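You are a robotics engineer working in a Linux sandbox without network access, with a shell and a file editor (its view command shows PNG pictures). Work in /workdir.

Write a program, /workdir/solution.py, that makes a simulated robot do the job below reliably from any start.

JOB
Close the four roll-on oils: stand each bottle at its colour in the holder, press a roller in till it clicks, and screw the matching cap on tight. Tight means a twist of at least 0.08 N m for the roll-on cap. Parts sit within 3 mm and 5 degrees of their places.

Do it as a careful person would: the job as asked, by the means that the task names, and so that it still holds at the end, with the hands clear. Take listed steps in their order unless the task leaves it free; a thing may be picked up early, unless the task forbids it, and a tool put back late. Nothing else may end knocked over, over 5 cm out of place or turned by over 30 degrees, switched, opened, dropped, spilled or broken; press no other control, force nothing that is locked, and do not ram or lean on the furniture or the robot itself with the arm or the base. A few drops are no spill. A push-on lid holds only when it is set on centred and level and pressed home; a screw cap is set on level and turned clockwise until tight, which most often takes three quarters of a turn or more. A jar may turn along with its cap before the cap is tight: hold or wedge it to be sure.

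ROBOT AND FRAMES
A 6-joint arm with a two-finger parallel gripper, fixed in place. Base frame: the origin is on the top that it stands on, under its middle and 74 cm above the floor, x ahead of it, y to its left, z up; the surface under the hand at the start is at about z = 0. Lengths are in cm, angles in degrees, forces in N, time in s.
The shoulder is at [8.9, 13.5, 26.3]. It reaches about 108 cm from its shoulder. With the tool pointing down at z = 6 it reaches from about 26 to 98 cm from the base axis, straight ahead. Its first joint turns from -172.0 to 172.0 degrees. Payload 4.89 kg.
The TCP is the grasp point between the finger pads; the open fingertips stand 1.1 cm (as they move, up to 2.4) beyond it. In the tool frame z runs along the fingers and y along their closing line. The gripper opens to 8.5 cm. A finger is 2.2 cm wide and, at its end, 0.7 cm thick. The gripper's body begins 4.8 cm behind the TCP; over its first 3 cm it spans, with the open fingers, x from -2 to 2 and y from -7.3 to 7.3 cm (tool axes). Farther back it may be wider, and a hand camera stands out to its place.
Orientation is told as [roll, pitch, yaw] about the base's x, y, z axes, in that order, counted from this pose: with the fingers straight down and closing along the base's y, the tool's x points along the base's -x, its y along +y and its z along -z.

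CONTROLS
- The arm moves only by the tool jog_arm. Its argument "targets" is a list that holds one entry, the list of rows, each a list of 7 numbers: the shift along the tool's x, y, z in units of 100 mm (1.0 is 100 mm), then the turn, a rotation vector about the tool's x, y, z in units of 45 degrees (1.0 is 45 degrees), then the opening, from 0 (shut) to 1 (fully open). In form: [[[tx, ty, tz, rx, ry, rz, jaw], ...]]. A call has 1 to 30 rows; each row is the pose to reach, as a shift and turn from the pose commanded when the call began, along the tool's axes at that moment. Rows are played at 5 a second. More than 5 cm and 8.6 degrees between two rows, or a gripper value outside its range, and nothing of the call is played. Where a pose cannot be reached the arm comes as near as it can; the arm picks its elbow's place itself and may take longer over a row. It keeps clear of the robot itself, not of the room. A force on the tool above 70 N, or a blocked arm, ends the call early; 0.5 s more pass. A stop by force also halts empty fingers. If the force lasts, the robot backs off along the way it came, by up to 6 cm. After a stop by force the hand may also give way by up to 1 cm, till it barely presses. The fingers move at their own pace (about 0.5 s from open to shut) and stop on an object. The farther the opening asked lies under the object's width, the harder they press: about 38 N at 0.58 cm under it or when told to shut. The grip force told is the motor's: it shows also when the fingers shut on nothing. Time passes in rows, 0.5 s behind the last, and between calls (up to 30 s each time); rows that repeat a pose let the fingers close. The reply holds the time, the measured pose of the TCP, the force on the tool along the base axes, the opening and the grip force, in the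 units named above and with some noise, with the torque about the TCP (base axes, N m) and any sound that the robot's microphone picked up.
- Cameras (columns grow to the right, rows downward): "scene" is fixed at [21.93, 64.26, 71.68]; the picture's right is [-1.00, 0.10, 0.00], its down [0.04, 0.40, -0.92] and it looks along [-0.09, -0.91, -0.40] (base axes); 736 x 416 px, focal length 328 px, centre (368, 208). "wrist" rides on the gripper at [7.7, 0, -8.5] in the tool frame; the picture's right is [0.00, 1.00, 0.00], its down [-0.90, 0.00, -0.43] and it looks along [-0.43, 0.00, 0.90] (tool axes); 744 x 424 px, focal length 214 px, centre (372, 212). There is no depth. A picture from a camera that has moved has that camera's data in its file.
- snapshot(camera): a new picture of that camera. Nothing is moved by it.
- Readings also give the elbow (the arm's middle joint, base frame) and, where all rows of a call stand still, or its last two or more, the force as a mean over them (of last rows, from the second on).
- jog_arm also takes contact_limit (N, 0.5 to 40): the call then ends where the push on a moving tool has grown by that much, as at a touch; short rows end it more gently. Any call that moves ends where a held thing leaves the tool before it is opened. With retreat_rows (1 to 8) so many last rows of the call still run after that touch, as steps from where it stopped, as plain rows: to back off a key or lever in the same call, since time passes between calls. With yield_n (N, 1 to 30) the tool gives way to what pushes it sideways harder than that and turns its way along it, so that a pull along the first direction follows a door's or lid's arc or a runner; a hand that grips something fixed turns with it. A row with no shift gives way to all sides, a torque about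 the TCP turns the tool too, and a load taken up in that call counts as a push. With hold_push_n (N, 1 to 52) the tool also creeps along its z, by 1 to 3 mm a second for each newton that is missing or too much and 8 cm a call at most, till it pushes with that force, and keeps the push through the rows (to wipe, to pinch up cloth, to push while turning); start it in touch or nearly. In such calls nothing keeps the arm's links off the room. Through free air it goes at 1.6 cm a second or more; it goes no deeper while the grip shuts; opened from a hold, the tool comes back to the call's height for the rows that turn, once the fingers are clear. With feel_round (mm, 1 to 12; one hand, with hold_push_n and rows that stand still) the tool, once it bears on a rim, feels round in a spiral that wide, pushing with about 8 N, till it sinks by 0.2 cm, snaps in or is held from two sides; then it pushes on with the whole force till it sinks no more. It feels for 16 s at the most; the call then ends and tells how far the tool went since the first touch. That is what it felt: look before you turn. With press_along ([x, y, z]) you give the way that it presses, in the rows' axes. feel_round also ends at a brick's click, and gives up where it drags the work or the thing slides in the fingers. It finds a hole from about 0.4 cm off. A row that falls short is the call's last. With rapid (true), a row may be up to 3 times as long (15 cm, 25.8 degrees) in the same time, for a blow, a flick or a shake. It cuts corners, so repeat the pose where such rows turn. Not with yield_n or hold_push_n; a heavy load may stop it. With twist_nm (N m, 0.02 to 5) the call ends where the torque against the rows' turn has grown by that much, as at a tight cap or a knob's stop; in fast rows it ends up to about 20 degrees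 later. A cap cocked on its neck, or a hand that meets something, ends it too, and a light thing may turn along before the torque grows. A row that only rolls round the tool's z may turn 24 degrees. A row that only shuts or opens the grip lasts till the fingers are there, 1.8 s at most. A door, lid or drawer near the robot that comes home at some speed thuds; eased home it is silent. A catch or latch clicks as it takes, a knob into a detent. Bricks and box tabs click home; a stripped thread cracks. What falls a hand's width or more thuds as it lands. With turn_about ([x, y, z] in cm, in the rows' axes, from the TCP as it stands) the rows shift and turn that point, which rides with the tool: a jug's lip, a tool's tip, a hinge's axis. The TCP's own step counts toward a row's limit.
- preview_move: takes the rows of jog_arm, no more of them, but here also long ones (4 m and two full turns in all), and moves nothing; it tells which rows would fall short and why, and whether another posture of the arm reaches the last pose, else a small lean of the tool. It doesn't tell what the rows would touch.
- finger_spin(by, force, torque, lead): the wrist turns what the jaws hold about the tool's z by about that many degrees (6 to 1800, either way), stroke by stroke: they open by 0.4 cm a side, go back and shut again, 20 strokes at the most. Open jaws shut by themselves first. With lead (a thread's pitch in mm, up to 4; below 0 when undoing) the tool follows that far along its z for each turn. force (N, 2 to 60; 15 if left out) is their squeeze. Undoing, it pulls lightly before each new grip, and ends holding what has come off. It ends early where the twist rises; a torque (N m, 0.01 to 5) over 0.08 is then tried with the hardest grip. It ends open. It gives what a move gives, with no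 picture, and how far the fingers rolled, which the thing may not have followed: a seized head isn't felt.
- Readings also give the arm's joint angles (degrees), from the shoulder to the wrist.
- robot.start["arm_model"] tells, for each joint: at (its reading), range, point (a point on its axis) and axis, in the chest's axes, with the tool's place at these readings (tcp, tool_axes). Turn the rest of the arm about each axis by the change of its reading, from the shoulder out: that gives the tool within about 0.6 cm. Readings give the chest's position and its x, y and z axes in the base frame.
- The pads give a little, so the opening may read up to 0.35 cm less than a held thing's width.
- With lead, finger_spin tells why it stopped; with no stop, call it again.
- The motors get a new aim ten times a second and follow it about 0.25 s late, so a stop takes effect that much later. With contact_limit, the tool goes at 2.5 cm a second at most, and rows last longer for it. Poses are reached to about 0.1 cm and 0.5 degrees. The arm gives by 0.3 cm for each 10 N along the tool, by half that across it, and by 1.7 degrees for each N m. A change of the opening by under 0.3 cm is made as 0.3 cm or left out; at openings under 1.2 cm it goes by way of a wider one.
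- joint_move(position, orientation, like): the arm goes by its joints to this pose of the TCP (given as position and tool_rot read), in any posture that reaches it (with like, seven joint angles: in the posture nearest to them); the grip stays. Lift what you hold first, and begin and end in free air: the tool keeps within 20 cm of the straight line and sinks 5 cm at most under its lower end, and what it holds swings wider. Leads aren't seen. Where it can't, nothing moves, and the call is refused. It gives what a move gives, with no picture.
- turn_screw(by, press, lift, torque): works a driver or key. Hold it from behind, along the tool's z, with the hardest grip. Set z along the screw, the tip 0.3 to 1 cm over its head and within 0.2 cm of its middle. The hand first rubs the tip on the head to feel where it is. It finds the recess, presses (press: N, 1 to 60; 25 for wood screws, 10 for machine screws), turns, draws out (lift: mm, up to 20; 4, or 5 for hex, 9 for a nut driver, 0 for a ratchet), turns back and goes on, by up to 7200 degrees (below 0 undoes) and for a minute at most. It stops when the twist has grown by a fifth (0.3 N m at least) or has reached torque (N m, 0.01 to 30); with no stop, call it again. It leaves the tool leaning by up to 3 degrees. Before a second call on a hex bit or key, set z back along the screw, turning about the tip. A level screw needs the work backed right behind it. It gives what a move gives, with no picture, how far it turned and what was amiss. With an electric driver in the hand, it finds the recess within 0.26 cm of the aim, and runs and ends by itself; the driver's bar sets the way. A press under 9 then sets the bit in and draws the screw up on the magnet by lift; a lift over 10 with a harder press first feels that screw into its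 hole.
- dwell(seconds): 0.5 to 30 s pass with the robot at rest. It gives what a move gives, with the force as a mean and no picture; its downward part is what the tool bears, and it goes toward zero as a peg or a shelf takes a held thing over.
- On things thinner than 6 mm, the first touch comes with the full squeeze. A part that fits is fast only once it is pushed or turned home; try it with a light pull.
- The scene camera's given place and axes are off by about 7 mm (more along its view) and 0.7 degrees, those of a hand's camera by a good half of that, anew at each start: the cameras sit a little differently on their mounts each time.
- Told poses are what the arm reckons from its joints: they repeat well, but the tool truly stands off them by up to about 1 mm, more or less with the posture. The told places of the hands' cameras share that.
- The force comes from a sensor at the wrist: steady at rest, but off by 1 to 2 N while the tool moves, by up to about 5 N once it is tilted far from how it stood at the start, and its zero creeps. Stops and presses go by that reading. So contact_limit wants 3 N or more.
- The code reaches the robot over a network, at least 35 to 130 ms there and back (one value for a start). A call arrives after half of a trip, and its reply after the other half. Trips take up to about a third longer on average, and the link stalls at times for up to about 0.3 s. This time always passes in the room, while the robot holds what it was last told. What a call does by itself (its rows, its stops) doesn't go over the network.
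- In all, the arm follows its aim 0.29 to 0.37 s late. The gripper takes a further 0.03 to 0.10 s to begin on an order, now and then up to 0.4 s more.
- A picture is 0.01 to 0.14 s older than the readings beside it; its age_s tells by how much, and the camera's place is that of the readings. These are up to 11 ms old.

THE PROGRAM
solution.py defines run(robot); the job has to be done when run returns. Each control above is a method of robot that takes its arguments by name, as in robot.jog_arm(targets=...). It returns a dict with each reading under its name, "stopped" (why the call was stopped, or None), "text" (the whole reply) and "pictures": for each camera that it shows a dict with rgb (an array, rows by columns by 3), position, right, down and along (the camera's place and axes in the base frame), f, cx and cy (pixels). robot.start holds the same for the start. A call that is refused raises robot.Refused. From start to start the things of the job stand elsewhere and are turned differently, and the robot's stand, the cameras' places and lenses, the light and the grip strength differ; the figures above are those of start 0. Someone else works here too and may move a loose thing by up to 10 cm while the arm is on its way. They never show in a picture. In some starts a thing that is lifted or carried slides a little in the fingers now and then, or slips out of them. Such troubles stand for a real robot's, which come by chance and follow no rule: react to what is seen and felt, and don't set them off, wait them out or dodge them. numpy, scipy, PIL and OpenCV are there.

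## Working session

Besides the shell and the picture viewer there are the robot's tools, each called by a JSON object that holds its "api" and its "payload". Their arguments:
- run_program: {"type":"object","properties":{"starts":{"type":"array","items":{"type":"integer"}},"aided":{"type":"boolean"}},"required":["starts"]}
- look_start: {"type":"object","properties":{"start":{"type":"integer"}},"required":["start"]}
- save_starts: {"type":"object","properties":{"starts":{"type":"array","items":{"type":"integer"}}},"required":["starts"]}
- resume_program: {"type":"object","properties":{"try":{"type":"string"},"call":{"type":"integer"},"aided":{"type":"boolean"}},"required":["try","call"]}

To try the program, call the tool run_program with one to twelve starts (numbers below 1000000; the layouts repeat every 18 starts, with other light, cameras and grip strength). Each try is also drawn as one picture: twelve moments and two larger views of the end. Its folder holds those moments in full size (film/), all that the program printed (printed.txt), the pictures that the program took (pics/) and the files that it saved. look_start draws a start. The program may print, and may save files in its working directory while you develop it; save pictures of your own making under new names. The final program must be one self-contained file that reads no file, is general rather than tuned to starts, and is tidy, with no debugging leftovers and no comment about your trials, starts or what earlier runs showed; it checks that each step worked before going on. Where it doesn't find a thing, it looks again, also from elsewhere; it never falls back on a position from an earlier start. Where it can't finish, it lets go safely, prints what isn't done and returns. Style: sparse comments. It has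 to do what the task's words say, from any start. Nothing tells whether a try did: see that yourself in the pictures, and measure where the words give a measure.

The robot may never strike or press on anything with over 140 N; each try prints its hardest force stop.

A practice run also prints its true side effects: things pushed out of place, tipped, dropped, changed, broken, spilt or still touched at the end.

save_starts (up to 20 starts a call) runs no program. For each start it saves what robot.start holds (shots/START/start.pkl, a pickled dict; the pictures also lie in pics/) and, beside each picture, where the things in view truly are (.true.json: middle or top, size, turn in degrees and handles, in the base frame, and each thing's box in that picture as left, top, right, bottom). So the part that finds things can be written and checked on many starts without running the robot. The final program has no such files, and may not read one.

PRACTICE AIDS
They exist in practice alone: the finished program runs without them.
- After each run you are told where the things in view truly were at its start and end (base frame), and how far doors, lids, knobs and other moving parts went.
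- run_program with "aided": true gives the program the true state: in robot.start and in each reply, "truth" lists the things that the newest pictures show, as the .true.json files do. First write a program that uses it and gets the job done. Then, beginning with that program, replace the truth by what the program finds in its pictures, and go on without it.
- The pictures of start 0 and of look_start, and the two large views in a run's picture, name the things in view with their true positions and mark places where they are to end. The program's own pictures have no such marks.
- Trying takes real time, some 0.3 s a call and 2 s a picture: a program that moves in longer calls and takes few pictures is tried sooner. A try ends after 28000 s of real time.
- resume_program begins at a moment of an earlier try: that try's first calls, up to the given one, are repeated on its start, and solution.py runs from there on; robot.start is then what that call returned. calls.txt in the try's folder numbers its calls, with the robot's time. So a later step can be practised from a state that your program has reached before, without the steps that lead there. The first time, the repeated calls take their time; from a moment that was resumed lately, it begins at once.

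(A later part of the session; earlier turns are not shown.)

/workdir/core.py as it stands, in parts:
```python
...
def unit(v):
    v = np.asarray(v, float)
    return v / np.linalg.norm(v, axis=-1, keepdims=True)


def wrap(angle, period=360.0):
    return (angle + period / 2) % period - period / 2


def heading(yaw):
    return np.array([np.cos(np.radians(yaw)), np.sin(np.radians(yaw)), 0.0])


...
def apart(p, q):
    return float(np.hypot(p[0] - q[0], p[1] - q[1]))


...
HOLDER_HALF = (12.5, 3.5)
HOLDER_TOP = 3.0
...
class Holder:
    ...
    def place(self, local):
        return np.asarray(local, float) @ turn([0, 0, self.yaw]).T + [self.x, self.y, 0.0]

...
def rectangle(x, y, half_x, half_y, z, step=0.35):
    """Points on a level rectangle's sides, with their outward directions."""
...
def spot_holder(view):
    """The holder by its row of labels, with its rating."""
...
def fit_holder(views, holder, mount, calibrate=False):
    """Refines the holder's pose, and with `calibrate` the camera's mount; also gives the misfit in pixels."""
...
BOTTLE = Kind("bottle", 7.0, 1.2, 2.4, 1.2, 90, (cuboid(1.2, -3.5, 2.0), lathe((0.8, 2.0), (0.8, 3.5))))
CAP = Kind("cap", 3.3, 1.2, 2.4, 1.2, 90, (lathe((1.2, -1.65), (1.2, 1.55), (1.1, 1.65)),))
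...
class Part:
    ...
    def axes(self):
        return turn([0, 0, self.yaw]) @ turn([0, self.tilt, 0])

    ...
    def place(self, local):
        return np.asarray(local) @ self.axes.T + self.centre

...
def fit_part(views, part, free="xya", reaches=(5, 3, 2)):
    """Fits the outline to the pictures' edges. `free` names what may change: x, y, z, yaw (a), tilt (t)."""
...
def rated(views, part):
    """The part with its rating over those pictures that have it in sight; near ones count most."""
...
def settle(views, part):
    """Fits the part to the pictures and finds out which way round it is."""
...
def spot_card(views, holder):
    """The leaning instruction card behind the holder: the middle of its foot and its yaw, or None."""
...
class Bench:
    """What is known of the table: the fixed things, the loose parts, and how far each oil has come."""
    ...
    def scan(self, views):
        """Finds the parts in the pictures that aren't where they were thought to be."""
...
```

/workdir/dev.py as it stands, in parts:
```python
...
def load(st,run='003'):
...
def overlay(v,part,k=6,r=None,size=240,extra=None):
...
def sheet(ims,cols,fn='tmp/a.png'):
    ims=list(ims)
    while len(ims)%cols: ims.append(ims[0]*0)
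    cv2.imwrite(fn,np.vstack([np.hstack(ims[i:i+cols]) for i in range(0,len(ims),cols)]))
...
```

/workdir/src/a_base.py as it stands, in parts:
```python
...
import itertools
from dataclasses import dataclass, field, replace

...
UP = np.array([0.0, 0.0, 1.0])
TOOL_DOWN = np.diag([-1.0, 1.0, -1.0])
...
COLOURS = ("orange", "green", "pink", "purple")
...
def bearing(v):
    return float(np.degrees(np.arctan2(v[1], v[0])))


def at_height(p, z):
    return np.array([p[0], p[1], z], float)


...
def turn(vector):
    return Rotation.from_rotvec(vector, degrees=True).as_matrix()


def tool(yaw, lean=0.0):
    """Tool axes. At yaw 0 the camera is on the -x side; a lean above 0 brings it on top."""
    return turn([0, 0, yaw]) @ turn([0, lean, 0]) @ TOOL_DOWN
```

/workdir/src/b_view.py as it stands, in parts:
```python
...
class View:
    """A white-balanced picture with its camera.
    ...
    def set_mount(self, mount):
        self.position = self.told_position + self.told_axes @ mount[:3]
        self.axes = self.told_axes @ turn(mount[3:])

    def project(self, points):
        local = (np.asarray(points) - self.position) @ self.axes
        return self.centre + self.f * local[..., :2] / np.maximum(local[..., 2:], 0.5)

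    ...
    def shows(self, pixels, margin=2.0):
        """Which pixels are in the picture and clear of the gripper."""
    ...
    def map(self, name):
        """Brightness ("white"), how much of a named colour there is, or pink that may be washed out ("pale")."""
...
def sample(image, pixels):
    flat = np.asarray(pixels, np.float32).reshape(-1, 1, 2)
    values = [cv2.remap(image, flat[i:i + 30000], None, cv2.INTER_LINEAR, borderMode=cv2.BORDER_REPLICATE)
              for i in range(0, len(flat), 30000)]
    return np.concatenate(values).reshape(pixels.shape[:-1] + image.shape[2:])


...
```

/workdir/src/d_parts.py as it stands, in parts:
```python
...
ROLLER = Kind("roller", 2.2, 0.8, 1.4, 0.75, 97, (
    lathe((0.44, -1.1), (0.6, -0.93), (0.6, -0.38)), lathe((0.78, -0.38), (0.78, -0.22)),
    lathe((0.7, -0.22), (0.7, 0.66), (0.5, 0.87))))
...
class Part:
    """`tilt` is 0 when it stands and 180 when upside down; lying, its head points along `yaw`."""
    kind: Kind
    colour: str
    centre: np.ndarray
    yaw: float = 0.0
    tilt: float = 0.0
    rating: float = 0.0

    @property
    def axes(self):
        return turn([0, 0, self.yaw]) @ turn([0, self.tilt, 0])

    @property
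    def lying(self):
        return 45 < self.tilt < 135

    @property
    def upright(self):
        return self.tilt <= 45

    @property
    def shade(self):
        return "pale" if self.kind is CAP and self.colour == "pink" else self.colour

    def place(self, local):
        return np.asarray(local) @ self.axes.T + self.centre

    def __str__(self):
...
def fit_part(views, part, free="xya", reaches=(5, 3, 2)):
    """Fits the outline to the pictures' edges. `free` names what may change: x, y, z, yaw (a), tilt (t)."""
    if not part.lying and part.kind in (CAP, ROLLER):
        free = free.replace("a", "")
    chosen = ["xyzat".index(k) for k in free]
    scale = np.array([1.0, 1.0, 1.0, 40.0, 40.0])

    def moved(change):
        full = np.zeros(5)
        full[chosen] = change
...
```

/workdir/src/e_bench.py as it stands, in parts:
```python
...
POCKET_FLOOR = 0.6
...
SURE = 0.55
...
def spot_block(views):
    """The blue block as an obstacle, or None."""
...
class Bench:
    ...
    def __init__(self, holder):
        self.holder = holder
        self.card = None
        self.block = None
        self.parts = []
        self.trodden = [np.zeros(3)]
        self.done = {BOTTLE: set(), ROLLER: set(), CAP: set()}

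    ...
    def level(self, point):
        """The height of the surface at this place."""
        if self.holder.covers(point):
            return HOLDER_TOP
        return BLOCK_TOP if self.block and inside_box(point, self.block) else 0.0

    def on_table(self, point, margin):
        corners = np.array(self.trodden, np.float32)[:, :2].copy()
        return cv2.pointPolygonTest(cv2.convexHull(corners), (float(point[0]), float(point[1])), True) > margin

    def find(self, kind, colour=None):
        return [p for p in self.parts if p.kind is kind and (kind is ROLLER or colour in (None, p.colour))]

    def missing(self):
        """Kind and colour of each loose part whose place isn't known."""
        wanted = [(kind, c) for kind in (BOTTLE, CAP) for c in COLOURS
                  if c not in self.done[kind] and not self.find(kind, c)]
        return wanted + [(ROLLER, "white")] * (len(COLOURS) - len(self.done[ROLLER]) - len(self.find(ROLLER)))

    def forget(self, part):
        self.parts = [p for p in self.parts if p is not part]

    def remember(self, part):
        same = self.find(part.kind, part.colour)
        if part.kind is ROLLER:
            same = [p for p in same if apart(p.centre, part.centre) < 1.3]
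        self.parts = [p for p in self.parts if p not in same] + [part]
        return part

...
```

View /workdir/tmp/a.png

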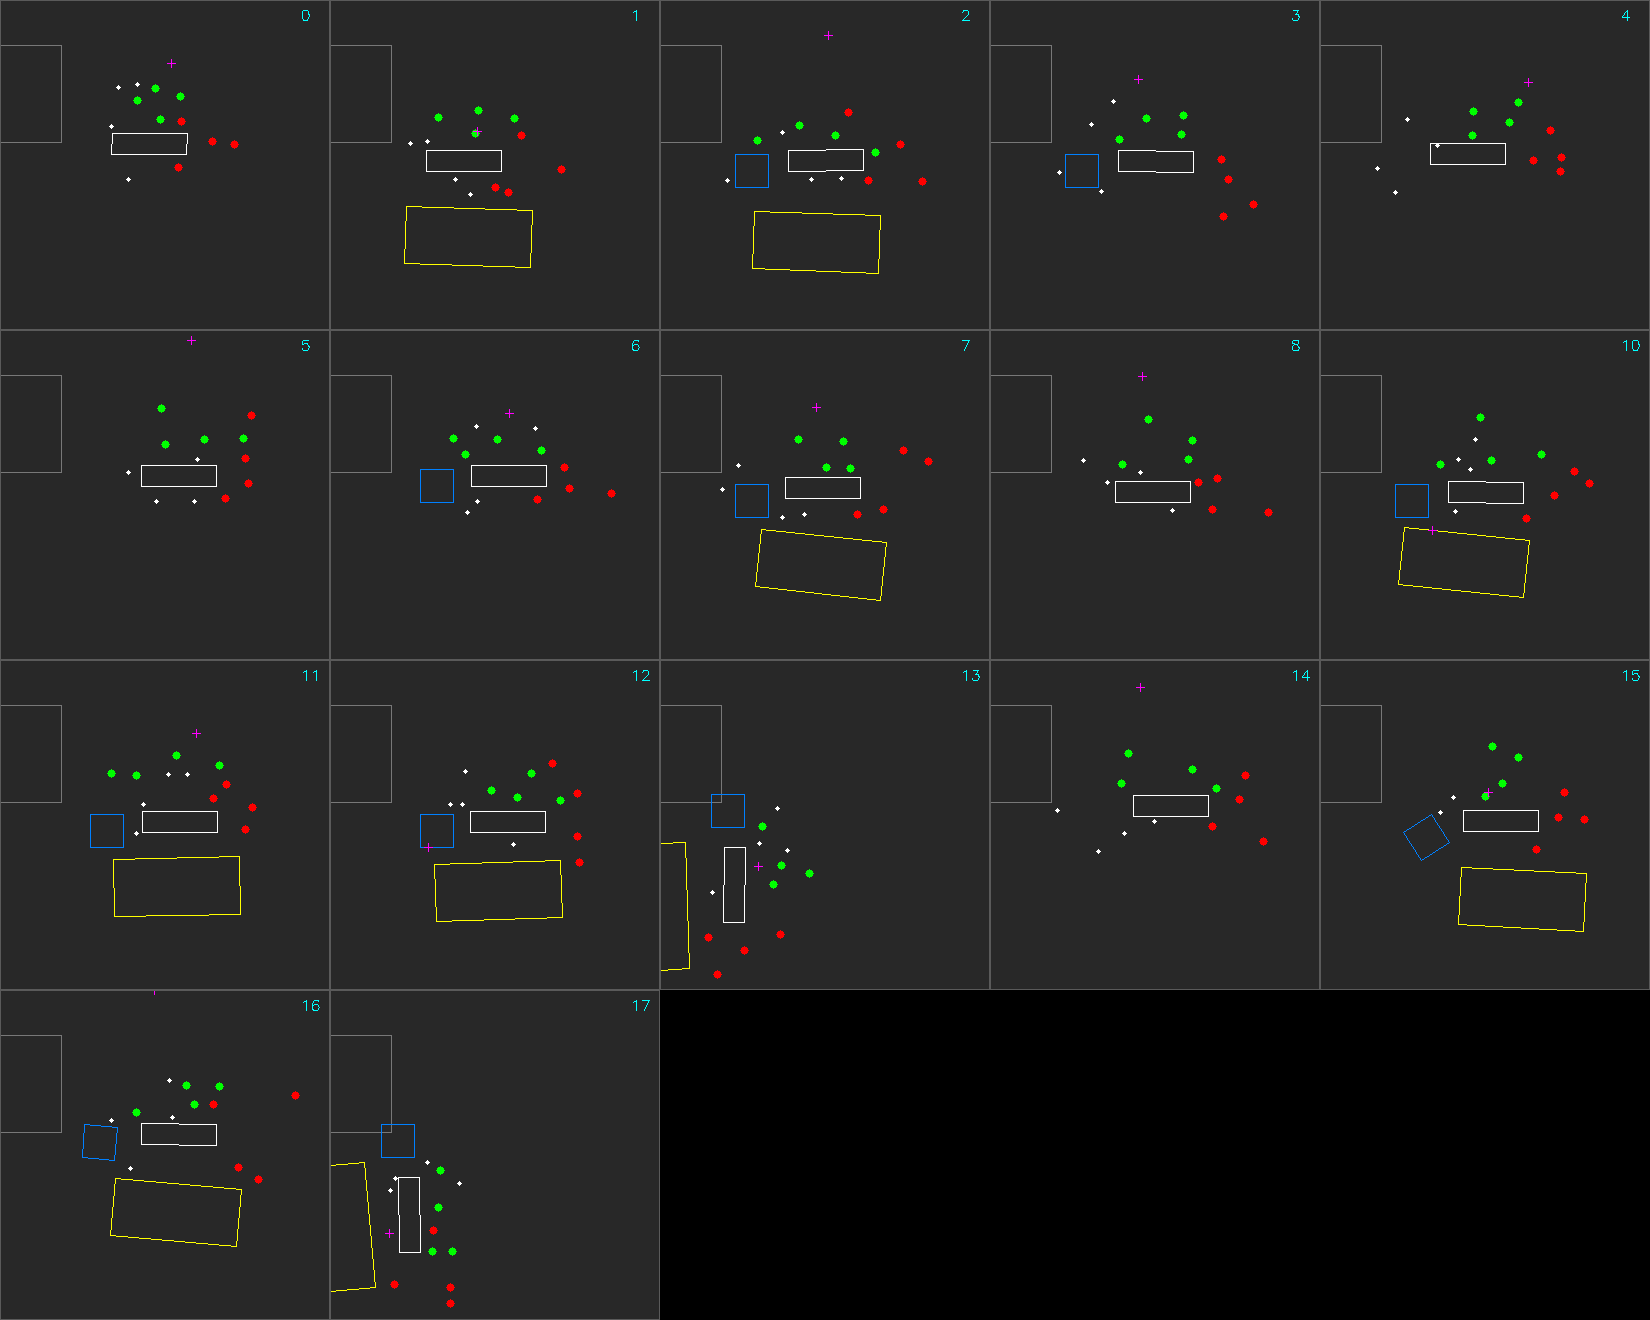

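```bash
cd /workdir && cat > t11.py <<'E'
from dev import *
ims=[]
for st in (2,13,16,11,17,7):
    D,h,m=load(st)
    b=Bench(h); V=[s['view'] for s in D['shots'] if s['tag'] in('survey',)]
    b.card=spot_card(V,h); b.scan(V)
    for p in b.parts:
        if p.kind is BOTTLE: continue
        S=[s['view'] for s in D['shots'] if s['tag'][0]=='part' and apart(s['tag'][2],p.centre)<1]
        if not S: continue
        q=settle(S,p)
        if p.kind is CAP:
            angles = np.linspace(0, 2 * np.pi, 16, endpoint=False); ring = np.column_stack([np.cos(angles), np.sin(angles), 0 * angles])
            o=[]
            for v in S+V:
              for end in(-1,1):
                face = np.array([0, 0, end * CAP.length / 2]); sight = v.position - q.place(face); facing = end * unit(sight) @ q.axes[:, 2]; size = facing * v.f / np.linalg.norm(sight)
                rim, hole = (v.project(q.place(ring * r + face)) for r in (1.03, 0.45))
                if size>2 and v.shows(rim).all():
                    L=v.map('white'); o.append('%s s%.1f r%.2f'%('F' if end<0 else 'H',size,np.median(sample(L,hole))/np.median(sample(L,rim))))
                    if size>3.5 and v in S: ims.append(overlay(v,q,size=130,extra=o[-1]))
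            print(st,q,'same' if abs(wrap(q.yaw-p.yaw))<90 else 'FLIP',round(q.tilt),o)
        else:
            o=[]
            for VV in ([S[0]],[S[1]],S,V):
                a=rated(VV,fit_part(VV,q)); c=rated(VV,fit_part(VV,replace(q,yaw=q.yaw+180,centre=q.centre-0.23*heading(q.yaw)))); o.append('%.2f/%.2f'%(a.rating,c.rating))
            print(st,q,'same' if abs(wrap(q.yaw-p.yaw))<90 else 'FLIP',o)
sheet(ims,10)
E
python3 t11.py; python3 - <<'E'
import pickle
for st in range(18):
    if st==9: continue
    s=pickle.load(open(f'/workdir/shots/{st}/start.pkl','rb')); print(st,s['position'],s['tool_rot'],s['joint angles'],s['chest position'],s['finger_gap'])
E
```

```text
2 orange cap same 90 ['F s3.0 r0.57']
2 green cap same 90 []
2 purple cap same 90 []
2 roller same ['0.93/0.56', '0.90/0.55', '0.90/0.51', '0.90/0.72']
2 roller same ['0.93/0.61', '0.91/0.56', '0.88/0.57', '0.85/0.85']
2 pink cap same 0 ['H s13.0 r1.00', 'H s13.0 r1.00', 'H s2.3 r1.03', 'H s4.6 r1.05', 'H s7.6 r1.03']
2 roller same ['0.91/0.60', '0.89/0.52', '0.89/0.55', '0.93/0.85']
2 roller same ['0.90/0.63', '0.88/0.61', '0.89/0.61', '0.83/0.77']
13 orange cap same 90 ['F s3.4 r0.69']
13 green cap same 90 ['H s3.2 r0.94']
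13 pink cap same 90 ['H s3.3 r0.94', 'H s2.6 r0.93']
13 purple cap same 90 []
13 roller same ['0.95/0.56', '0.92/0.58', '0.90/0.56', '0.92/0.88']
13 roller same ['0.92/0.53', '0.89/0.53', '0.90/0.51', '0.95/0.83']
13 roller same ['0.92/0.54', '0.91/0.57', '0.91/0.55', '0.88/0.84']
13 roller same ['0.94/0.65', '0.91/0.64', '0.93/0.65', '0.96/0.83']
16 orange cap same 90 ['F s2.2 r0.57']
16 green cap same 90 ['F s2.8 r0.57']
16 purple cap same 90 ['F s2.0 r0.95']
16 roller same ['0.97/0.53', '0.94/0.61', '0.94/0.52', '0.94/0.77']
16 roller same ['0.88/0.55', '0.91/0.56', '0.90/0.50', '0.98/0.78']
16 roller same ['0.93/0.62', '0.87/0.63', '0.89/0.64', '0.95/0.78']
16 roller same ['0.91/0.47', '0.89/0.47', '0.90/0.47', '0.91/0.82']
16 pink cap same 90 []
11 orange cap same 90 []
11 green cap same 90 ['F s2.5 r0.44']
11 purple cap same 90 []
11 roller same ['0.93/0.52', '0.91/0.61', '0.90/0.53', '0.86/0.76']
11 roller FLIP ['0.93/0.60', '0.88/0.61', '0.91/0.61', '0.76/0.78']
11 roller same ['0.89/0.46', '0.90/0.44', '0.87/0.45', '0.93/0.84']
11 roller same ['0.92/0.55', '0.91/0.51', '0.90/0.50', '0.92/0.81']
11 pink cap same 90 ['H s3.5 r1.04', 'H s3.2 r0.99']
17 green cap same 90 []
17 purple cap same 90 []
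17 roller same ['0.94/0.59', '0.92/0.53', '0.90/0.59', '0.89/0.85']
17 roller same ['0.88/0.40', '0.88/0.49', '0.88/0.43', '0.68/0.63']
17 roller same ['0.90/0.57', '0.80/0.52', '0.84/0.50', '0.82/0.72']
17 roller same ['0.95/0.53', '0.96/0.58', '0.95/0.55', '0.88/0.79']
17 orange cap same 90 ['H s3.6 r0.92', 'H s3.2 r0.93']
17 pink cap same 90 ['F s2.1 r1.06']
7 orange cap same 90 ['H s3.2 r0.96']
7 green cap same 90 ['F s3.4 r0.49']
7 pink cap same 90 ['H s2.8 r0.91']
7 purple cap same 90 []
7 roller same ['0.91/0.53', '0.82/0.53', '0.88/0.52', '0.94/0.82']
7 roller same ['0.93/0.53', '0.94/0.57', '0.88/0.51', '0.98/0.89']
7 roller same ['0.92/0.55', '0.86/0.50', '0.89/0.51', '0.93/0.86']
7 roller same ['0.88/0.53', '0.85/0.45', '0.86/0.45', '0.98/0.85']
0 [52.31, 3.83, 33.81] [0.0, 0.0, 0.0] [-12.0, -4.3, 0.0, 110.1, 105.7, 90.0, -12.0] [0.01, 0.01, 26.3] 8.51
1 [44.15, -18.78, 34.08] [-0.1, 0.0, 0.0] [-44.6, -10.3, 0.0, 114.9, 104.6, 90.1, -44.6] [0.0, 0.02, 26.3] 8.53
2 [51.11, 13.22, 31.53] [0.0, -0.1, 0.1] [-0.2, -2.6, 0.0, 112.0, 109.5, 90.0, -0.3] [-0.0, 0.01, 26.28] 8.51
3 [44.47, -1.49, 25.51] [0.0, 0.0, 0.0] [-22.5, -11.7, 0.0, 129.4, 117.6, 90.0, -22.5] [0.01, -0.01, 26.29] 8.52
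4 [64.43, -2.64, 28.58] [0.0, 0.0, 0.0] [-15.9, 14.4, 0.0, 97.6, 112.0, 90.0, -15.8] [-0.01, 0.0, 26.28] 8.51
5 [58.92, 21.41, 27.27] [0.1, 0.0, -0.1] [8.4, 13.3, 0.0, 101.1, 114.4, 89.9, 8.5] [-0.02, 0.0, 26.29] 8.5
6 [54.77, -2.77, 24.74] [0.0, 0.0, 0.0] [-19.2, 4.2, 0.0, 116.1, 120.3, 90.0, -19.2] [-0.0, 0.0, 26.3] 8.51
7 [47.3, -0.79, 34.38] [0.0, 0.0, 0.0] [-20.0, -12.3, 0.0, 115.9, 103.7, 90.0, -20.0] [-0.01, -0.02, 26.3] 8.53
8 [45.78, 9.37, 34.46] [0.0, 0.2, -0.1] [-5.8, -12.8, 0.0, 116.2, 103.1, 90.0, -5.7] [0.01, -0.0, 26.29] 8.5
10 [32.34, -41.8, 24.91] [0.0, 0.0, 0.0] [-73.5, 4.8, 0.0, 115.0, 119.9, 90.0, -73.5] [-0.0, -0.01, 26.29] 8.53
11 [60.46, 0.39, 25.78] [0.0, 0.0, 0.0] [-13.8, 10.9, 0.0, 106.6, 117.4, 90.0, -13.8] [-0.01, -0.01, 26.31] 8.52
12 [27.71, -37.34, 28.46] [0.0, 0.0, 0.0] [-77.9, -6.5, 0.0, 120.3, 113.9, 90.0, -77.9] [-0.01, 0.01, 26.3] 8.51
13 [27.92, -43.97, 25.48] [0.0, 0.0, -0.1] [-79.3, 4.0, 0.0, 114.9, 119.0, 90.0, -79.2] [0.01, -0.01, 26.29] 8.53
14 [45.07, 15.7, 26.66] [0.0, 0.1, 0.0] [3.3, -6.8, 0.0, 123.6, 116.6, 90.0, 3.3] [0.01, -0.01, 26.29] 8.53
15 [51.3, -19.27, 24.77] [0.0, 0.0, 0.0] [-38.8, 4.7, 0.0, 115.5, 120.2, 90.0, -38.8] [0.02, 0.01, 26.29] 8.52
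16 [46.46, 24.84, 30.83] [0.0, -0.1, 0.0] [15.2, -1.6, 0.0, 112.2, 110.7, 90.0, 15.2] [-0.01, 0.0, 26.3] 8.53
17 [14.77, -56.26, 33.61] [0.0, 0.0, -0.1] [-94.7, 10.2, 0.0, 95.0, 105.3, 90.0, -94.6] [0.0, 0.02, 26.3] 8.53
```

View /workdir/tmp/a.png

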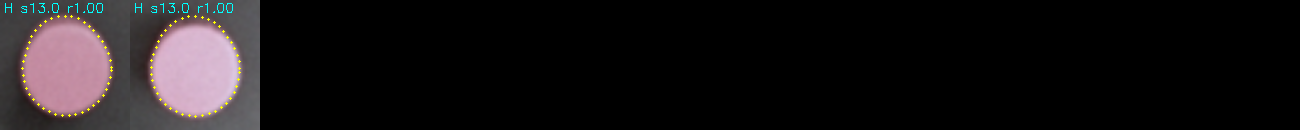

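```bash
cd /workdir && python3 - <<'E'
import re
s=open('src/a_base.py').read()
s=s.replace("from dataclasses import dataclass, field, replace","from dataclasses import dataclass, replace\nfrom functools import lru_cache")
open('src/a_base.py','w').write(s)
s=open('src/d_parts.py').read()
s=s.replace("return 45 < self.tilt < 135","return 45 < abs(self.tilt) < 135").replace("return self.tilt <= 45","return abs(self.tilt) <= 45")
s=s.replace('''    def place(self, local):
        return np.asarray(local) @ self.axes.T + self.centre
''','''    @property
    def half_height(self):
        return self.kind.lying_height if self.lying else self.kind.length / 2

    @property
    def foot(self):
        return self.place([0, 0, -self.kind.length / 2])

    def place(self, local):
        return np.asarray(local) @ self.axes.T + self.centre
''')
open('src/d_parts.py','w').write(s)
E
cat > src/m_arm.py <<'E'
# ---------------------------------------------------------------- the arm

FULL_GAP = 8.5
CAMERA_OUT = 7.7
UPPER_ARM, FOREARM = 42.5, 39.2
WRIST_BACK, WRIST_LINK, FOREARM_ASIDE = 24.2, 10.0, 12.7


def tip_reach(gap):
    """How far the fingertips stand beyond the TCP at this opening."""
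    return np.sqrt(5.75 ** 2 - (3.7 - (FULL_GAP - gap) / 2) ** 2) - 3.3


def tip_corners(position, axes, gap):
    corners = [(x, side * gap / 2, tip_reach(gap)) for x in (-1.1, 1.1) for side in (-1, 1)]
    return np.array(corners) @ axes.T + position


@lru_cache(maxsize=None)
def hand_spheres(gap):
    """Spheres (x, y, z, radius) in the tool frame that cover the gripper and its camera."""
    tip, half = tip_reach(gap), gap / 2
    finger = [(x, half + 0.35, tip - back, 0.4 + 0.07 * back) for x in (-0.7, 0.7) for back in (0.4, 1.2, 2.1, 3.0)]
    finger += [(x, half + 1.0, tip - 4.2, 1.0) for x in (-0.9, 0.9)]
    finger += [(0, y, z, 1.0) for y, z in np.linspace((half + 2.3, tip - 5.0), (6.2, tip - 9.4), 5)]
    finger += [(x, y, z, 0.9) for x in (-1.1, 1.1) for y, z in np.linspace((half + 0.75, tip - 5.3), (1.6, -7.3), 3)]
    finger += [(-4.6, 1.3, z, 1.3) for z in (-8.5, -11.0)]
    body = [(0, 0, -10.5, 4.2), (0, 0, -14.5, 4.2), (0, 0, -19.0, 4.5), (7.6, 0, -9.2, 2.9), (4.5, 0, -10.5, 2.0)]
    return np.array(finger + [(x, -y, z, r) for x, y, z, r in finger] + body)


class Trouble(Exception):
    """A step did not go as planned; the job goes on from a fresh look."""


class Arm:
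    """Moves the tool through poses (x, y, z, yaw, lean)."""

    def __init__(self, robot):
        self.robot = robot
        self.mount = np.zeros(6)
        self.jaw = FULL_GAP
        model = {k: np.array(v, float) for k, v in robot.start["arm_model"].items()}
        self.shoulder = np.array(robot.start["chest position"], float) + model["point"][0]
        self.offset = abs((model["tcp"] - model["point"][0]) @ model["axis"][1])
        self.sounds = ""
        self.note(robot.start)

    def note(self, reply):
        self.reply = reply
        self.position = np.array(reply["position"], float)
        self.axes = Rotation.from_euler("xyz", reply["tool_rot"], degrees=True).as_matrix() @ TOOL_DOWN
        self.gap = float(reply["finger_gap"])
        self.sounds += str(reply.get("heard", ""))
        unturned = reply["joint angles"][0] - reply["joint angles"][6]
        self.yaw = unturned + wrap(bearing(self.axes[:, 1]) - 90 - unturned)
        self.lean = float(np.degrees(np.arctan2(-self.axes[:, 2] @ heading(self.yaw), -self.axes[2, 2])))
        return reply

    def swing(self, p):
        """The first joint's angle with the wrist over p: the yaw of an unturned wrist."""
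        reach = max(apart(p, self.shoulder), self.offset + 1)
        return bearing(np.asarray(p)[:2] - self.shoulder[:2]) - np.degrees(np.arcsin(self.offset / reach))

    def wrist(self, pose):
        """The wrist's middle, the first joint's angle, the wrist link's direction and the last joint's angle."""
        axes = tool(*pose[3:])
        middle = pose[:3] - WRIST_BACK * axes[:, 2]
        swing = self.swing(middle)
        link = unit(np.cross(heading(swing + 90), axes[:, 2]))
        return middle, swing, link, bearing([link @ axes[:, 0], -link @ axes[:, 1]])

    def unwound(self, pose):
        """The same pose, its yaw counted as the last joint gets there."""
        _, swing, _, roll = self.wrist(pose)
        return np.array([*pose[:3], swing - roll + wrap(pose[3] - swing + roll), pose[4]])

    def spheres(self, pose, gap):
        """Spheres that cover the hand, the wrist and the forearm; None if the pose is out of reach."""
        middle, swing, link, roll = self.wrist(pose)
        corner = middle + WRIST_LINK * link
        end = corner - FOREARM_ASIDE * heading(swing + 90)
        out, up = (end - self.shoulder) @ heading(swing), end[2] - self.shoulder[2]
        span = np.hypot(out, up)
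        if abs(roll) > 170 or out < 9 or not 13 < span < UPPER_ARM + FOREARM - 0.7:
            return None
        rise = np.arctan2(up, out) + np.arccos((UPPER_ARM ** 2 + span ** 2 - FOREARM ** 2) / (2 * UPPER_ARM * span))
        elbow = self.shoulder + UPPER_ARM * (np.cos(rise) * heading(swing) + np.sin(rise) * UP)
        links = np.concatenate([np.linspace(middle, corner, 3), np.linspace(corner, end, 3)[1:],
                                np.linspace(end, elbow, 7)[1:]])
        hand = hand_spheres(round(gap, 1))
        return np.concatenate([np.column_stack([hand[:, :3] @ tool(*pose[3:]).T + pose[:3], hand[:, 3]]),
                               np.column_stack([links, np.full(len(links), 5.5)])])

    def pose(self, position=None):
        return np.array([*(self.position if position is None else position), self.yaw, self.lean])

    def row(self, pose):
        shift = self.axes.T @ (pose[:3] - self.position) / 10
        rotation = Rotation.from_matrix(self.axes.T @ tool(*pose[3:])).as_rotvec(degrees=True) / 45
        return [float(v) for v in (*shift, *rotation, np.clip(self.jaw / FULL_GAP, 0, 1))]

    def jog(self, rows, **options):
        return self.note(self.robot.jog_arm(targets=[rows], **options))["stopped"]

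    def follow(self, poses, step=4.0, **options):
        """Goes through the poses, pausing at each; returns why it stopped early, or None."""
        path, last = [], self.pose()
        for pose in poses:
            change = pose - last
            count = int(np.ceil(max(np.linalg.norm(change[:3]) / step, np.hypot(*change[3:]) / 7.0, 1)))
            path += [last + change * k / count for k in range(1, count + 1)] + [pose, pose]
            last = pose
        path.pop()
        while path:
            count = len(path) if len(path) <= 30 else 20
            if stopped := self.jog([self.row(p) for p in path[:count]], **options):
                return stopped
            path = path[count:]
        return None

    def stay(self, rows, jaw=None, **options):
        """Rows that stand still: to work the fingers or to press."""
        self.jaw = self.jaw if jaw is None else jaw
        return self.jog([[0.0] * 6 + [float(np.clip(self.jaw / FULL_GAP, 0, 1))]] * rows, **options)

    def view(self, reply):
        return View(reply["pictures"]["wrist"], self.mount, tip_corners(self.position, self.axes, self.gap))

    def look(self):
        return self.view(self.robot.snapshot(camera="wrist"))


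E
cat > src/n_hand.py <<'E'
# ---------------------------------------------------------------- looking, picking and putting

TIP = 2.4                                          # fingertips beyond the TCP, nearly shut
TIP_HEIGHT = {BOTTLE: 3.6, CAP: 1.3, ROLLER: 1.0}  # on a standing part
STAND_UP_LEAN = {BOTTLE: 50, CAP: 55, ROLLER: 60}


def grasp_pose(part, yaw, lean, ahead=0.0):
    """The pose with the fingertips round the part, `ahead` of its middle."""
    if part.lying:
        height = 0.2 + 1.1 * abs(np.sin(np.radians(lean)))
    else:
        height = TIP_HEIGHT[part.kind] + 0.5 * abs(np.sin(np.radians(lean)))
    tips = part.centre + (height - part.half_height) * UP + ahead * heading(yaw)
    return np.array([*(tips - TIP * tool(yaw, lean)[:, 2]), yaw, lean])


def grasp_gap(part, askew=0.0):
    angle = np.radians(askew)
    return float(2 * part.kind.radius * np.cos(angle) + part.kind.length * abs(np.sin(angle)) + 1.4)


def in_hand(part, pose):
    """The part as the fingers centre and square it, in the tool frame."""
    centre = (part.centre - pose[:3]) @ tool(*pose[3:]) * [1, 0, 1]
    backward = part.lying and abs(wrap(part.yaw - pose[3])) > 90
    return replace(part, centre=centre, yaw=0.0, tilt=(-part.tilt if backward else part.tilt) - pose[4])


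def carrying_pose(load, centre, yaw, tilt):
    """The pose that brings a held part to this place and attitude."""
    lean = tilt - load.tilt
    return np.array([*(centre - tool(yaw, lean) @ load.centre), yaw, lean])


def raised(pose, by):
    return pose + [0, 0, by, 0, 0]


@dataclass
class Grip:
    """A way to take a part, told from the part's own yaw."""
    turned: float
    lean: float
    gap: float
    ahead: float = 0.0

    def pose(self, part):
        return grasp_pose(part, part.yaw + self.turned, self.lean, self.ahead)


def tipping_grip(part):
    """The leaning grip from which a part is turned a quarter toward upright, and its tilt after that."""
    if not part.lying:
        return Grip(0, 50, grasp_gap(part)), 90.0
    lean = STAND_UP_LEAN[part.kind]
    ahead = max(0.4 + 1.1 * np.cos(np.radians(lean)) - part.kind.length / 2, -0.6)
    return Grip(0, lean, grasp_gap(part), ahead), 0.0


def resting(part, place, yaw, tilt):
    """The part at rest on the table."""
    part = replace(part, yaw=yaw, tilt=tilt)
    return replace(part, centre=at_height(place, part.half_height))


class Hand:
    """Looks, picks and puts, keeping clear of what is on the bench."""

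    def __init__(self, arm, bench):
        self.arm = arm
        self.bench = bench
        self.load = None
        self.held_gap = 0.0

    def carried(self):
        arm = self.arm
        return replace(self.load, centre=arm.position + arm.axes @ self.load.centre,
                       yaw=arm.yaw, tilt=self.load.tilt + arm.lean)

    def room(self, pose, gap, boxes, load=None, floor=None):
        """The clearance of the arm and its load at this pose."""
        spheres = self.arm.spheres(pose, gap)
        if spheres is None:
            return -np.inf
        if load:
            reach = load.kind.length / 2 - 0.7 * load.kind.radius
            along = turn([0, 0, pose[3]]) @ turn([0, load.tilt + pose[4], 0]) @ UP
            middles = pose[:3] + tool(*pose[3:]) @ load.centre + np.linspace(-reach, reach, 4)[:, None] * along
            spheres = np.concatenate([spheres, np.column_stack([middles, np.full(4, 1.2 * load.kind.radius)])])
        clearance = self.bench.clearance(spheres, boxes)
        return clearance if floor is None else min(clearance, np.min(spheres[:, 2] - spheres[:, 3]) - floor)

    def shaft_room(self, pose, gap, boxes, load=None):
        """The clearance all the way down to this pose."""
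        return min(self.room(raised(pose, by), gap, boxes, load) for by in (0, 1.5, 4, 8))

    def move(self, *poses, **options):
        stopped = self.arm.follow(poses, **options)
        self.check_grip()
        if stopped or np.linalg.norm(self.arm.position - poses[-1][:3]) > 0.6:
            raise Trouble(f"the arm did not get there ({stopped or 'it fell short'})")

    def lower(self, pose, limit=4.0, step=0.4):
        """Goes down to the pose; tells whether it touched something on the way."""
        stopped = self.arm.follow([pose], step=step, contact_limit=limit)
        self.check_grip()
        return bool(stopped)

    def check_grip(self):
        if self.load and self.arm.gap < self.held_gap - 0.45:
            part, self.load = self.carried(), None
            self.bench.last_seen = part.centre
            raise Trouble(f"the {part} slipped out of the fingers")

    def go(self, pose, jaw=None):
        """Rises, crosses as low as is clear and comes down to the pose."""
        arm, boxes = self.arm, self.bench.boxes()
        start, goal = arm.pose(), arm.unwound(np.array(pose, float))
        gap = max(arm.gap, jaw or 0.0)
        count = int(max(apart(start, goal) / 2.5, np.hypot(*(goal - start)[3:]) / 8)) + 2
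        for height in np.arange(min(start[2], goal[2]), 40, 1.0):
            first, last = (raised(p, max(height - p[2], 0)) for p in (start, goal))
            line = np.linspace(first, last, count)
            if all(self.room(p, gap, boxes, self.load, self.bench.tallest_loose()) > 0.9 for p in line):
                break
        else:
            raise Trouble("no clear way for the arm")
        if first[2] > start[2] + 0.2:
            self.move(first, step=2.5)
        arm.jaw = arm.jaw if jaw is None else jaw
        self.move(*([last, goal] if last[2] > goal[2] else [goal]))

    def look_at(self, point, height, turns=(0, 40, -40, 90, -90), jaw=None):
        """A picture of this place from about this height, or None if the camera can't get there."""
        boxes = self.bench.boxes()
        for rise, turned, ahead in itertools.product((0, 4, 9, 15), turns, (3.0, 8.0, 14.0)):
            yaw = self.arm.swing(point) + turned
            pose = np.array([*at_height(point + (CAMERA_OUT - ahead) * heading(yaw), height + rise), yaw, 0.0])
            if self.room(pose, jaw or self.arm.gap, boxes) > 2.5:
                self.go(pose, jaw)
                return self.arm.look()
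        return None

    def best_grip(self, part, plumb=False):
        """The best way to take the part from above, and its rating; (None, -inf) if there is no room."""
        if part.lying:
            turns = [(side + askew, askew) for askew in (0, 20, -20, 40, -40) for side in (0, 180)]
        elif part.kind is BOTTLE:
            turns = [(t, 0) for t in (0, 90, 180, 270)]
        else:
            turns = [(self.arm.swing(part.centre) - part.yaw + t, 0) for t in range(-150, 151, 30)]
        boxes, best = self.bench.boxes(part), (None, -np.inf)
        for lean, (turned, askew) in itertools.product((0,) if plumb else (0, 15, -15, 30, -30), turns):
            grip = Grip(turned, lean, grasp_gap(part, askew))
            pose = grip.pose(part)
            cost = abs(askew) / 60 + abs(lean) / 45 + abs(self.arm.wrist(pose)[3]) / 1500
            cost += 0.1 * (part.lying and abs(turned) > 90)
            if 1.2 - cost > best[1] and (room := self.shaft_room(pose, grip.gap, boxes)) > 0.1:
                best = max(best, (grip, min(room, 1.2) - cost), key=lambda b: b[1])
        return best

    def hover(self, part, grip):
        """Takes the open fingers over the part and looks; gives the part as it lies now, or None if it has gone."""
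        pose, boxes = grip.pose(part), self.bench.boxes()
        rise = next((by for by in np.arange(2.0, 12.0, 0.5)
                     if self.room(raised(pose, by), grip.gap, boxes, floor=self.bench.tallest_loose()) > 0.9), 12.0)
        self.go(raised(pose, rise), grip.gap)
        view = self.arm.look()
        self.bench.forget(part)
        seen = settle([view], fit_part([view], part, reaches=(9, 6)))
        if seen.rating > SURE:
            self.bench.remember(seen)
        self.bench.scan([view])
        self.bench.last_seen = part.centre
        return seen if seen in self.bench.parts else None

    def pick(self, part, grip):
        """Takes the part; False if a close look shows that it has to be taken another way."""
        arm = self.arm
        seen = self.hover(part, grip)
        if seen is None or seen.upright != part.upright:
            return False
        if not seen.lying and seen.kind is not BOTTLE:
            seen.yaw = part.yaw
        elif abs(wrap(seen.yaw - part.yaw)) > 90 and abs(grip.lean) < 45:
            grip = replace(grip, turned=wrap(grip.turned + 180))
        pose = arm.unwound(grip.pose(seen))
        if abs(pose[3] - arm.yaw) > 15 or self.shaft_room(pose, grip.gap, self.bench.boxes(seen)) < 0:
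            return False
        above = np.array([*pose[:2], arm.position[2], *pose[3:]])
        self.move(above)
        if self.lower(pose, limit=6.0, step=0.5) and arm.position[2] > pose[2] + 0.3:
            raise Trouble(f"the fingers met something on their way down to the {seen}")
        self.close_on(seen)
        self.bench.forget(seen)
        self.move(arm.unwound(above), step=1.5)
        return True

    def close_on(self, part):
        arm, width = self.arm, part.kind.width
        arm.stay(4, jaw=width - 1.0)
        if not -0.35 < arm.gap - width < 0.3:
            gap = arm.gap
            arm.stay(2, jaw=grasp_gap(part))
            raise Trouble(f"the fingers shut to {gap:.1f} cm instead of on the {part}")
        self.load, self.held_gap = in_hand(part, arm.pose()), arm.gap

    def release(self):
        """Opens the fingers and lifts them off the part."""
        arm, part = self.arm, self.carried()
        self.load = None
        arm.stay(3, jaw=grasp_gap(part))
        tips = arm.position[2] + TIP * arm.axes[2, 2] - 1.1 * abs(arm.axes[2, 0])
        self.move(raised(arm.pose(), part.centre[2] + part.half_height + 1.2 - tips), step=1.5)

    def put(self, place, yaw, tilt):
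        """Sets the held part down on the table."""
        part = resting(self.load, place, yaw, tilt)
        pose = carrying_pose(self.load, part.centre, yaw, tilt)
        self.go(raised(pose, 1.6))
        self.lower(raised(self.arm.unwound(pose), -0.12), limit=3.0, step=0.3)
        if tilt < 0:
            part = replace(part, yaw=yaw + 180, tilt=-tilt)
        self.bench.remember(part)
        self.release()

    def tipping_room(self, part, boxes):
        """The clearance for tipping the part up where it lies."""
        grip, tilt = tipping_grip(part)
        pose = grip.pose(part)
        load = in_hand(part, pose)
        after = carrying_pose(load, resting(part, part.centre, part.yaw, tilt).centre, part.yaw, tilt)
        room = self.room(pose, grip.gap, boxes)
        return room if room < 0 else min(self.shaft_room(pose, grip.gap, boxes),
                                         self.shaft_room(after, grip.gap, boxes, load))

    def free_spot(self, tilt):
        """Where to put the held part with this tilt, so that it is easy to take up again: place and yaw."""
        arm, bench, load = self.arm, self.bench, self.load
        boxes, best = bench.boxes(), (0.3, None)
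        grid = [bench.holder.place([x, y, 0]) for x in np.arange(-45, 46, 3.0) for y in np.arange(-12, 40, 3.0)]
        grid = [p for p in grid if bench.on_table(p, 1.5) and bench.clearance(np.array([[*p, 3.5]]), boxes) > 0]
        options = [(apart(p, arm.position) / 40 + abs(turned) / 60 + max(abs(apart(p, arm.shoulder) - 52) - 8, 0) / 10,
                    p, arm.swing(p) + turned) for p in grid for turned in (0, 25, -25, 50, -50)]
        for _, place, yaw in sorted(options, key=lambda option: option[0]):
            part = resting(load, place, yaw, abs(tilt))
            room = np.inf if part.upright else self.tipping_room(part, boxes)
            yaw += 180 * (tilt < 0)
            if room > best[0]:
                pose = carrying_pose(load, part.centre, yaw, tilt)
                room = min(room, self.shaft_room(pose, grasp_gap(part), boxes, load))
            if room > best[0]:
                best = (room, (place, yaw))
            if room > 2.0:
                break
        if best[1] is None:
            raise Trouble(f"no free place for the {load}")
        return best[1]


E
cat > src/o_job.py <<'E'
# ---------------------------------------------------------------- the job

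HIGH = 32.0
MOUTH = {BOTTLE: HOLDER_TOP, ROLLER: 7.6, CAP: 9.2}   # height of a part's foot as it starts to go in
HOME = {BOTTLE: POCKET_FLOOR, ROLLER: 6.9, CAP: 6.3}  # and once it is home
ENTERED = {BOTTLE: 1.8, ROLLER: 7.3, CAP: 7.3}
CAP_TORQUE = 0.12
THREAD_LEAD = 2.5
ATTEMPTS = 6


def find_holder(arm):
    """Looks for the holder from high up, first where the start's pictures hint at it; gives it and the picture."""
    start = arm.robot.start
    hints = [spot_holder(view) for view in (arm.view(start), View(start["pictures"]["scene"], np.zeros(6)))]
    places = [holder.place([0, 0, 0]) for rating, holder in sorted(hints, key=lambda h: -h[0]) if rating > 0.5]
    places += [arm.shoulder + 48 * heading(angle) for angle in (-35, -70, -100, 0, 35, 70)]
    arm.follow([arm.pose(at_height(arm.position, max(arm.position[2], HIGH)))])
    for place in places:
        for _ in range(3):
            yaw = arm.swing(place)
            pose = np.array([*at_height(place + 3 * heading(yaw), HIGH), yaw, 0.0])
            if arm.spheres(pose, FULL_GAP) is None or arm.follow([pose]):
                break
            view = arm.look()
            rating, holder = spot_holder(view)
            if rating < 0.5:
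                break
            if rating > 0.8 and apart(place, holder.place([0, 0, 0])) < 8:
                return holder, view
            place = holder.place([0, 0, 0])
    raise Trouble("the holder is nowhere to be seen")


class Job:
    def __init__(self, arm, holder):
        self.arm = arm
        self.bench = Bench(holder)
        self.hand = Hand(arm, self.bench)

    def survey(self, overview):
        """Maps the bench, and calibrates the hand camera on the holder."""
        arm, bench, hand = self.arm, self.bench, self.hand
        bench.card = spot_card([overview], bench.holder)
        wide = [hand.look_at(bench.holder.place([x, y, 0]), 22) for x, y in ((22, 6), (-2, 8), (-24, 6))]
        wide = [view for view in wide if view]
        bench.card = spot_card(wide + [overview], bench.holder)
        middle = bench.holder.place([0, 0.5, 0])
        square = wrap(bench.holder.yaw - arm.swing(middle), 90)
        for height in (11.5, 14.0, 17.0):
            close = [hand.look_at(middle, height, (square + t, square + t + 20, square + t - 20)) for t in (90, 0, -90)]
            close = [view for view in close if view]
            holder, mount, misfit = fit_holder(close, bench.holder, np.zeros(6), calibrate=True)
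            if misfit < 0.5 and len(close) == 3:
                break
        else:
            raise Trouble("the holder can't be measured")
        bench.holder, arm.mount = holder, mount
        for view in wide + [overview]:
            view.set_mount(mount)
        bench.card = spot_card(wide + [overview], holder) or bench.card
        bench.block = spot_block(wide + [overview])
        bench.scan(wide)
        self.search(lambda: not bench.missing())
        bench.trodden += [p.centre for p in bench.parts] + list(holder.place(rectangle(0, 0, *HOLDER_HALF, 0)[0]))

    def search(self, found):
        """Looks round, first where something was last seen, until `found` says so."""
        bench, holder = self.bench, self.bench.holder
        looks = []
        if bench.last_seen is not None:
            looks = [(bench.last_seen, 14, 0), (bench.last_seen, 20, 100), (bench.last_seen, 14, -100)]
        looks += [(holder.place([x, y, 0]), 16, turned) for x, y, turned in (
            (30, 0, 0), (15, 15, 0), (-10, 15, 0), (-27, 0, 0), (-10, -7, 60), (10, -7, 60), (42, 12, 0), (42, -10, 0),
            (25, 28, 0), (0, 30, 0), (-25, 22, 0), (-30, -12, -60), (0, -7, -90), (0, 6, 120), (26, -14, -60))]
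        for point, height, turned in looks:
            if found():
                return
            if view := self.hand.look_at(point, height, (turned, turned + 40, turned - 40)):
                bench.scan([view])

    def fetch(self, kind, colour):
        """Takes up the part, upright and from straight above; one that lies is first stood up on the table."""
        arm, bench, hand = self.arm, self.bench, self.hand
        for _ in range(12):
            self.search(lambda: bench.find(kind, colour))
            if not (parts := bench.find(kind, colour)):
                raise Trouble(f"no {kind.name} for the {colour} oil is to be seen")
            part = max(parts, key=self.readiness)
            if part.upright and (grip := hand.best_grip(part, plumb=True)[0]):
                if hand.pick(part, grip):
                    return
            elif self.can_tip(part):
                grip, tilt = tipping_grip(part)
                if hand.pick(part, grip):
                    held = hand.carried()
                    hand.put(held.centre, held.yaw, tilt)
            elif grip := hand.best_grip(part)[0]:
                if hand.pick(part, grip):
                    self.set_aside()
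            else:
                raise Trouble(f"no room to take the {part}")
        raise Trouble(f"the {kind.name} for the {colour} oil won't stand up")

    def can_tip(self, part):
        if part.upright or self.bench.level(part.centre) > 0 or not self.bench.on_table(part.centre, 0.0):
            return False
        outward = abs(wrap(part.yaw - self.arm.swing(part.centre))) < 60
        return outward and self.hand.tipping_room(part, self.bench.boxes(part)) > (0.2 if part.laid else 1.5)

    def readiness(self, part):
        return 4 * part.upright + 2 * self.can_tip(part) + max(self.hand.best_grip(part)[1], -9)

    def set_aside(self):
        """Puts the held part down in a free place, in the attitude of rest that is nearest."""
        part = self.hand.carried()
        tilt = min((0.0, part.kind.lying_tilt, -part.kind.lying_tilt, 180.0), key=lambda t: abs(t - part.tilt))
        self.hand.put(*self.hand.free_spot(tilt), tilt)

    def at_home(self, kind, colour, lift=0.0):
        centre = at_height(self.bench.holder.pocket(colour), HOME[kind] + lift + kind.length / 2)
        return Part(kind, "white" if kind is ROLLER else colour, centre, self.bench.holder.yaw)

    def over_pocket(self, pose_at, gap, load=None):
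        """Goes to the pose, of those square to the holder, that has most room."""
        boxes = self.bench.boxes()
        poses = [pose_at(self.bench.holder.yaw + turned) for turned in (-90, 0, 180, 90)]
        self.hand.go(max(poses, key=lambda p: min(self.hand.room(p, gap, boxes, load), 0.5)), None if load else gap)

    def aim(self, view, colour):
        """Where the pocket is in this picture, or the neck of the bottle in it."""
        bench = self.bench
        holder, _, misfit = fit_holder([view], bench.holder, self.arm.mount)
        view.set_mount(self.arm.mount)
        pocket = holder.pocket(colour)
        if misfit > 0.5 or apart(pocket, bench.holder.pocket(colour)) > 0.3:
            pocket = bench.holder.pocket(colour)
        return pocket

    def line_up(self, place, height, yaw):
        """Brings the held part's foot to this height, truly over the place."""
        hand, arm = self.hand, self.arm
        pose = carrying_pose(hand.load, at_height(place, height + hand.load.kind.length / 2), yaw, 0.0)
        if hand.lower(pose):
            return
        for _ in range(3):
            error = at_height(place - hand.carried().foot, 0)
            if np.linalg.norm(error) < 0.025:
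                break
            hand.move(arm.pose(arm.position + error))

    def insert(self, colour):
        """Carries the held part to its pocket or bottle and lowers it till it bears."""
        arm, hand, load = self.arm, self.hand, self.hand.load
        kind = load.kind
        above = at_height(self.bench.holder.pocket(colour), MOUTH[kind] + 1.5 + kind.length / 2)
        self.over_pocket(lambda yaw: carrying_pose(load, above, yaw, 0.0), arm.gap, load)
        view = arm.look()
        place = self.aim(view, colour)
        yaw = arm.yaw - wrap(arm.yaw - self.bench.holder.yaw, 90)
        self.line_up(place, MOUTH[kind] + 0.25, yaw)
        if kind is CAP:
            self.line_up(place, 8.0, yaw)
        hand.lower(raised(arm.pose(), HOME[kind] - 0.3 - hand.carried().foot[2]), step=0.3)
        if hand.carried().foot[2] > ENTERED[kind]:
            arm.stay(10, hold_push_n=8, feel_round=3)
            hand.check_grip()
            self.ease_off()
            hand.lower(raised(arm.pose(), HOME[kind] - 0.3 - hand.carried().foot[2]), step=0.3)
        if hand.carried().foot[2] > ENTERED[kind]:
            raise Trouble(f"the {load} does not go in at the {colour} place")

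    def ease_off(self):
        self.arm.stay(6, hold_push_n=1.5)

    def press_roller(self):
        arm = self.arm
        arm.sounds = ""
        for force in (28, 40):
            arm.stay(8, hold_push_n=force)
            if clicked := any(word in arm.sounds for word in ("snap", "click")):
                break
        self.ease_off()
        self.hand.release()
        if not clicked:
            raise Trouble("the roller did not click")

    def screw_cap(self):
        arm, hand = self.arm, self.hand
        arm.stay(5, hold_push_n=4)
        hand.load = None
        for _ in range(3):
            reply = arm.note(arm.robot.finger_spin(by=540, force=15, torque=CAP_TORQUE, lead=THREAD_LEAD))
            if reply["stopped"]:
                break
        arm.jaw = max(arm.gap, 3.4)
        hand.move(raised(arm.pose(), 3.5), step=1.5)
        if "torque" not in str(reply["stopped"]):
            raise Trouble(f"the cap did not come tight ({reply['stopped']})")

    def sits(self, kind, colour):
        """The part as a close look shows it at its place in the holder, or None."""
        part = self.at_home(kind, colour)
        height = HOME[kind] + kind.length + 1.8 + TIP
        self.over_pocket(lambda yaw: np.array([*at_height(part.centre, height), yaw, 0.0]), grasp_gap(part))
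        view = self.arm.look()
        seen = rated([view], fit_part([view], part, "z", reaches=(8, 5, 3, 2)))
        return seen if seen.rating > 0.4 else None

    def fit(self, kind, colour):
        self.fetch(kind, colour)
        self.insert(colour)
        if kind is BOTTLE:
            self.hand.release()
        elif kind is ROLLER:
            self.press_roller()
        else:
            self.screw_cap()
        seen = self.sits(kind, colour)
        if seen is None or abs(seen.foot[2] - HOME[kind]) > 0.4:
            raise Trouble(f"the {kind.name} of the {colour} oil does not sit right")
        self.bench.done[kind].add(colour)

    def recover(self):
        """Gets the hand clear and empty."""
        arm, hand = self.arm, self.hand
        if not hand.load:
            arm.stay(2, jaw=max(arm.jaw, 3.0))
        hand.move(raised(arm.pose(), max(13.0 - arm.position[2], 4.0)), step=1.5)
        if hand.load:
            self.set_aside()

    def work(self):
        bench = self.bench
        for kind, before in ((BOTTLE, None), (ROLLER, BOTTLE), (CAP, ROLLER)):
            tries = {colour: 0 for colour in COLOURS if before is None or colour in bench.done[before]}
            while left := [c for c in tries if c not in bench.done[kind] and tries[c] < ATTEMPTS]:
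                ease = {c: max(map(self.readiness, bench.find(kind, c)), default=-9) for c in left}
                colour = max(left, key=lambda c: ease[c] - tries[c])
                tries[colour] += 1
                try:
                    self.fit(kind, colour)
                except (Trouble, self.arm.robot.Refused) as trouble:
                    print(f"Trying again: {trouble}.")
                    self.recover()
        self.hand.move(raised(self.arm.pose(), 8.0))


E
cat > src/z_run.py <<'E'
def run(robot):
    arm = Arm(robot)
    holder, overview = find_holder(arm)
    job = Job(arm, holder)
    job.survey(overview)
    job.work()
    print({kind.name: sorted(done) for kind, done in job.bench.done.items()})
E
python3 - <<'E'
s=open('/workdir/src/e_bench.py').read()
s=s.replace("""        self.parts = []
""","""        self.parts = []
        self.last_seen = None
""")
s=s.replace('''    def forget(self, part):''','''    def tallest_loose(self):
        """How high a loose part may stand, wherever it is."""
        return BOTTLE.length if len(self.done[BOTTLE]) < len(COLOURS) else CAP.length

    def forget(self, part):''')
open('/workdir/src/e_bench.py','w').write(s)
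s=open('/workdir/src/d_parts.py').read()
s=s.replace("""    rating: float = 0.0
""","""    rating: float = 0.0
    laid: bool = False     # put there by the robot
""")
open('/workdir/src/d_parts.py','w').write(s)
s=open('/workdir/src/n_hand.py').read()
s=s.replace("""        self.bench.remember(part)
        self.release()""","""        self.bench.remember(replace(part, laid=True))
        self.release()""")
open('/workdir/src/n_hand.py','w').write(s)
E
cat build.sh; ./build.sh && python3 -c "import solution"
```

```text
#!/bin/bash
cd /workdir; cat src/[a-y]_*.py > core.py; cat core.py ${1:-src/z_run.py} > solution.py
```

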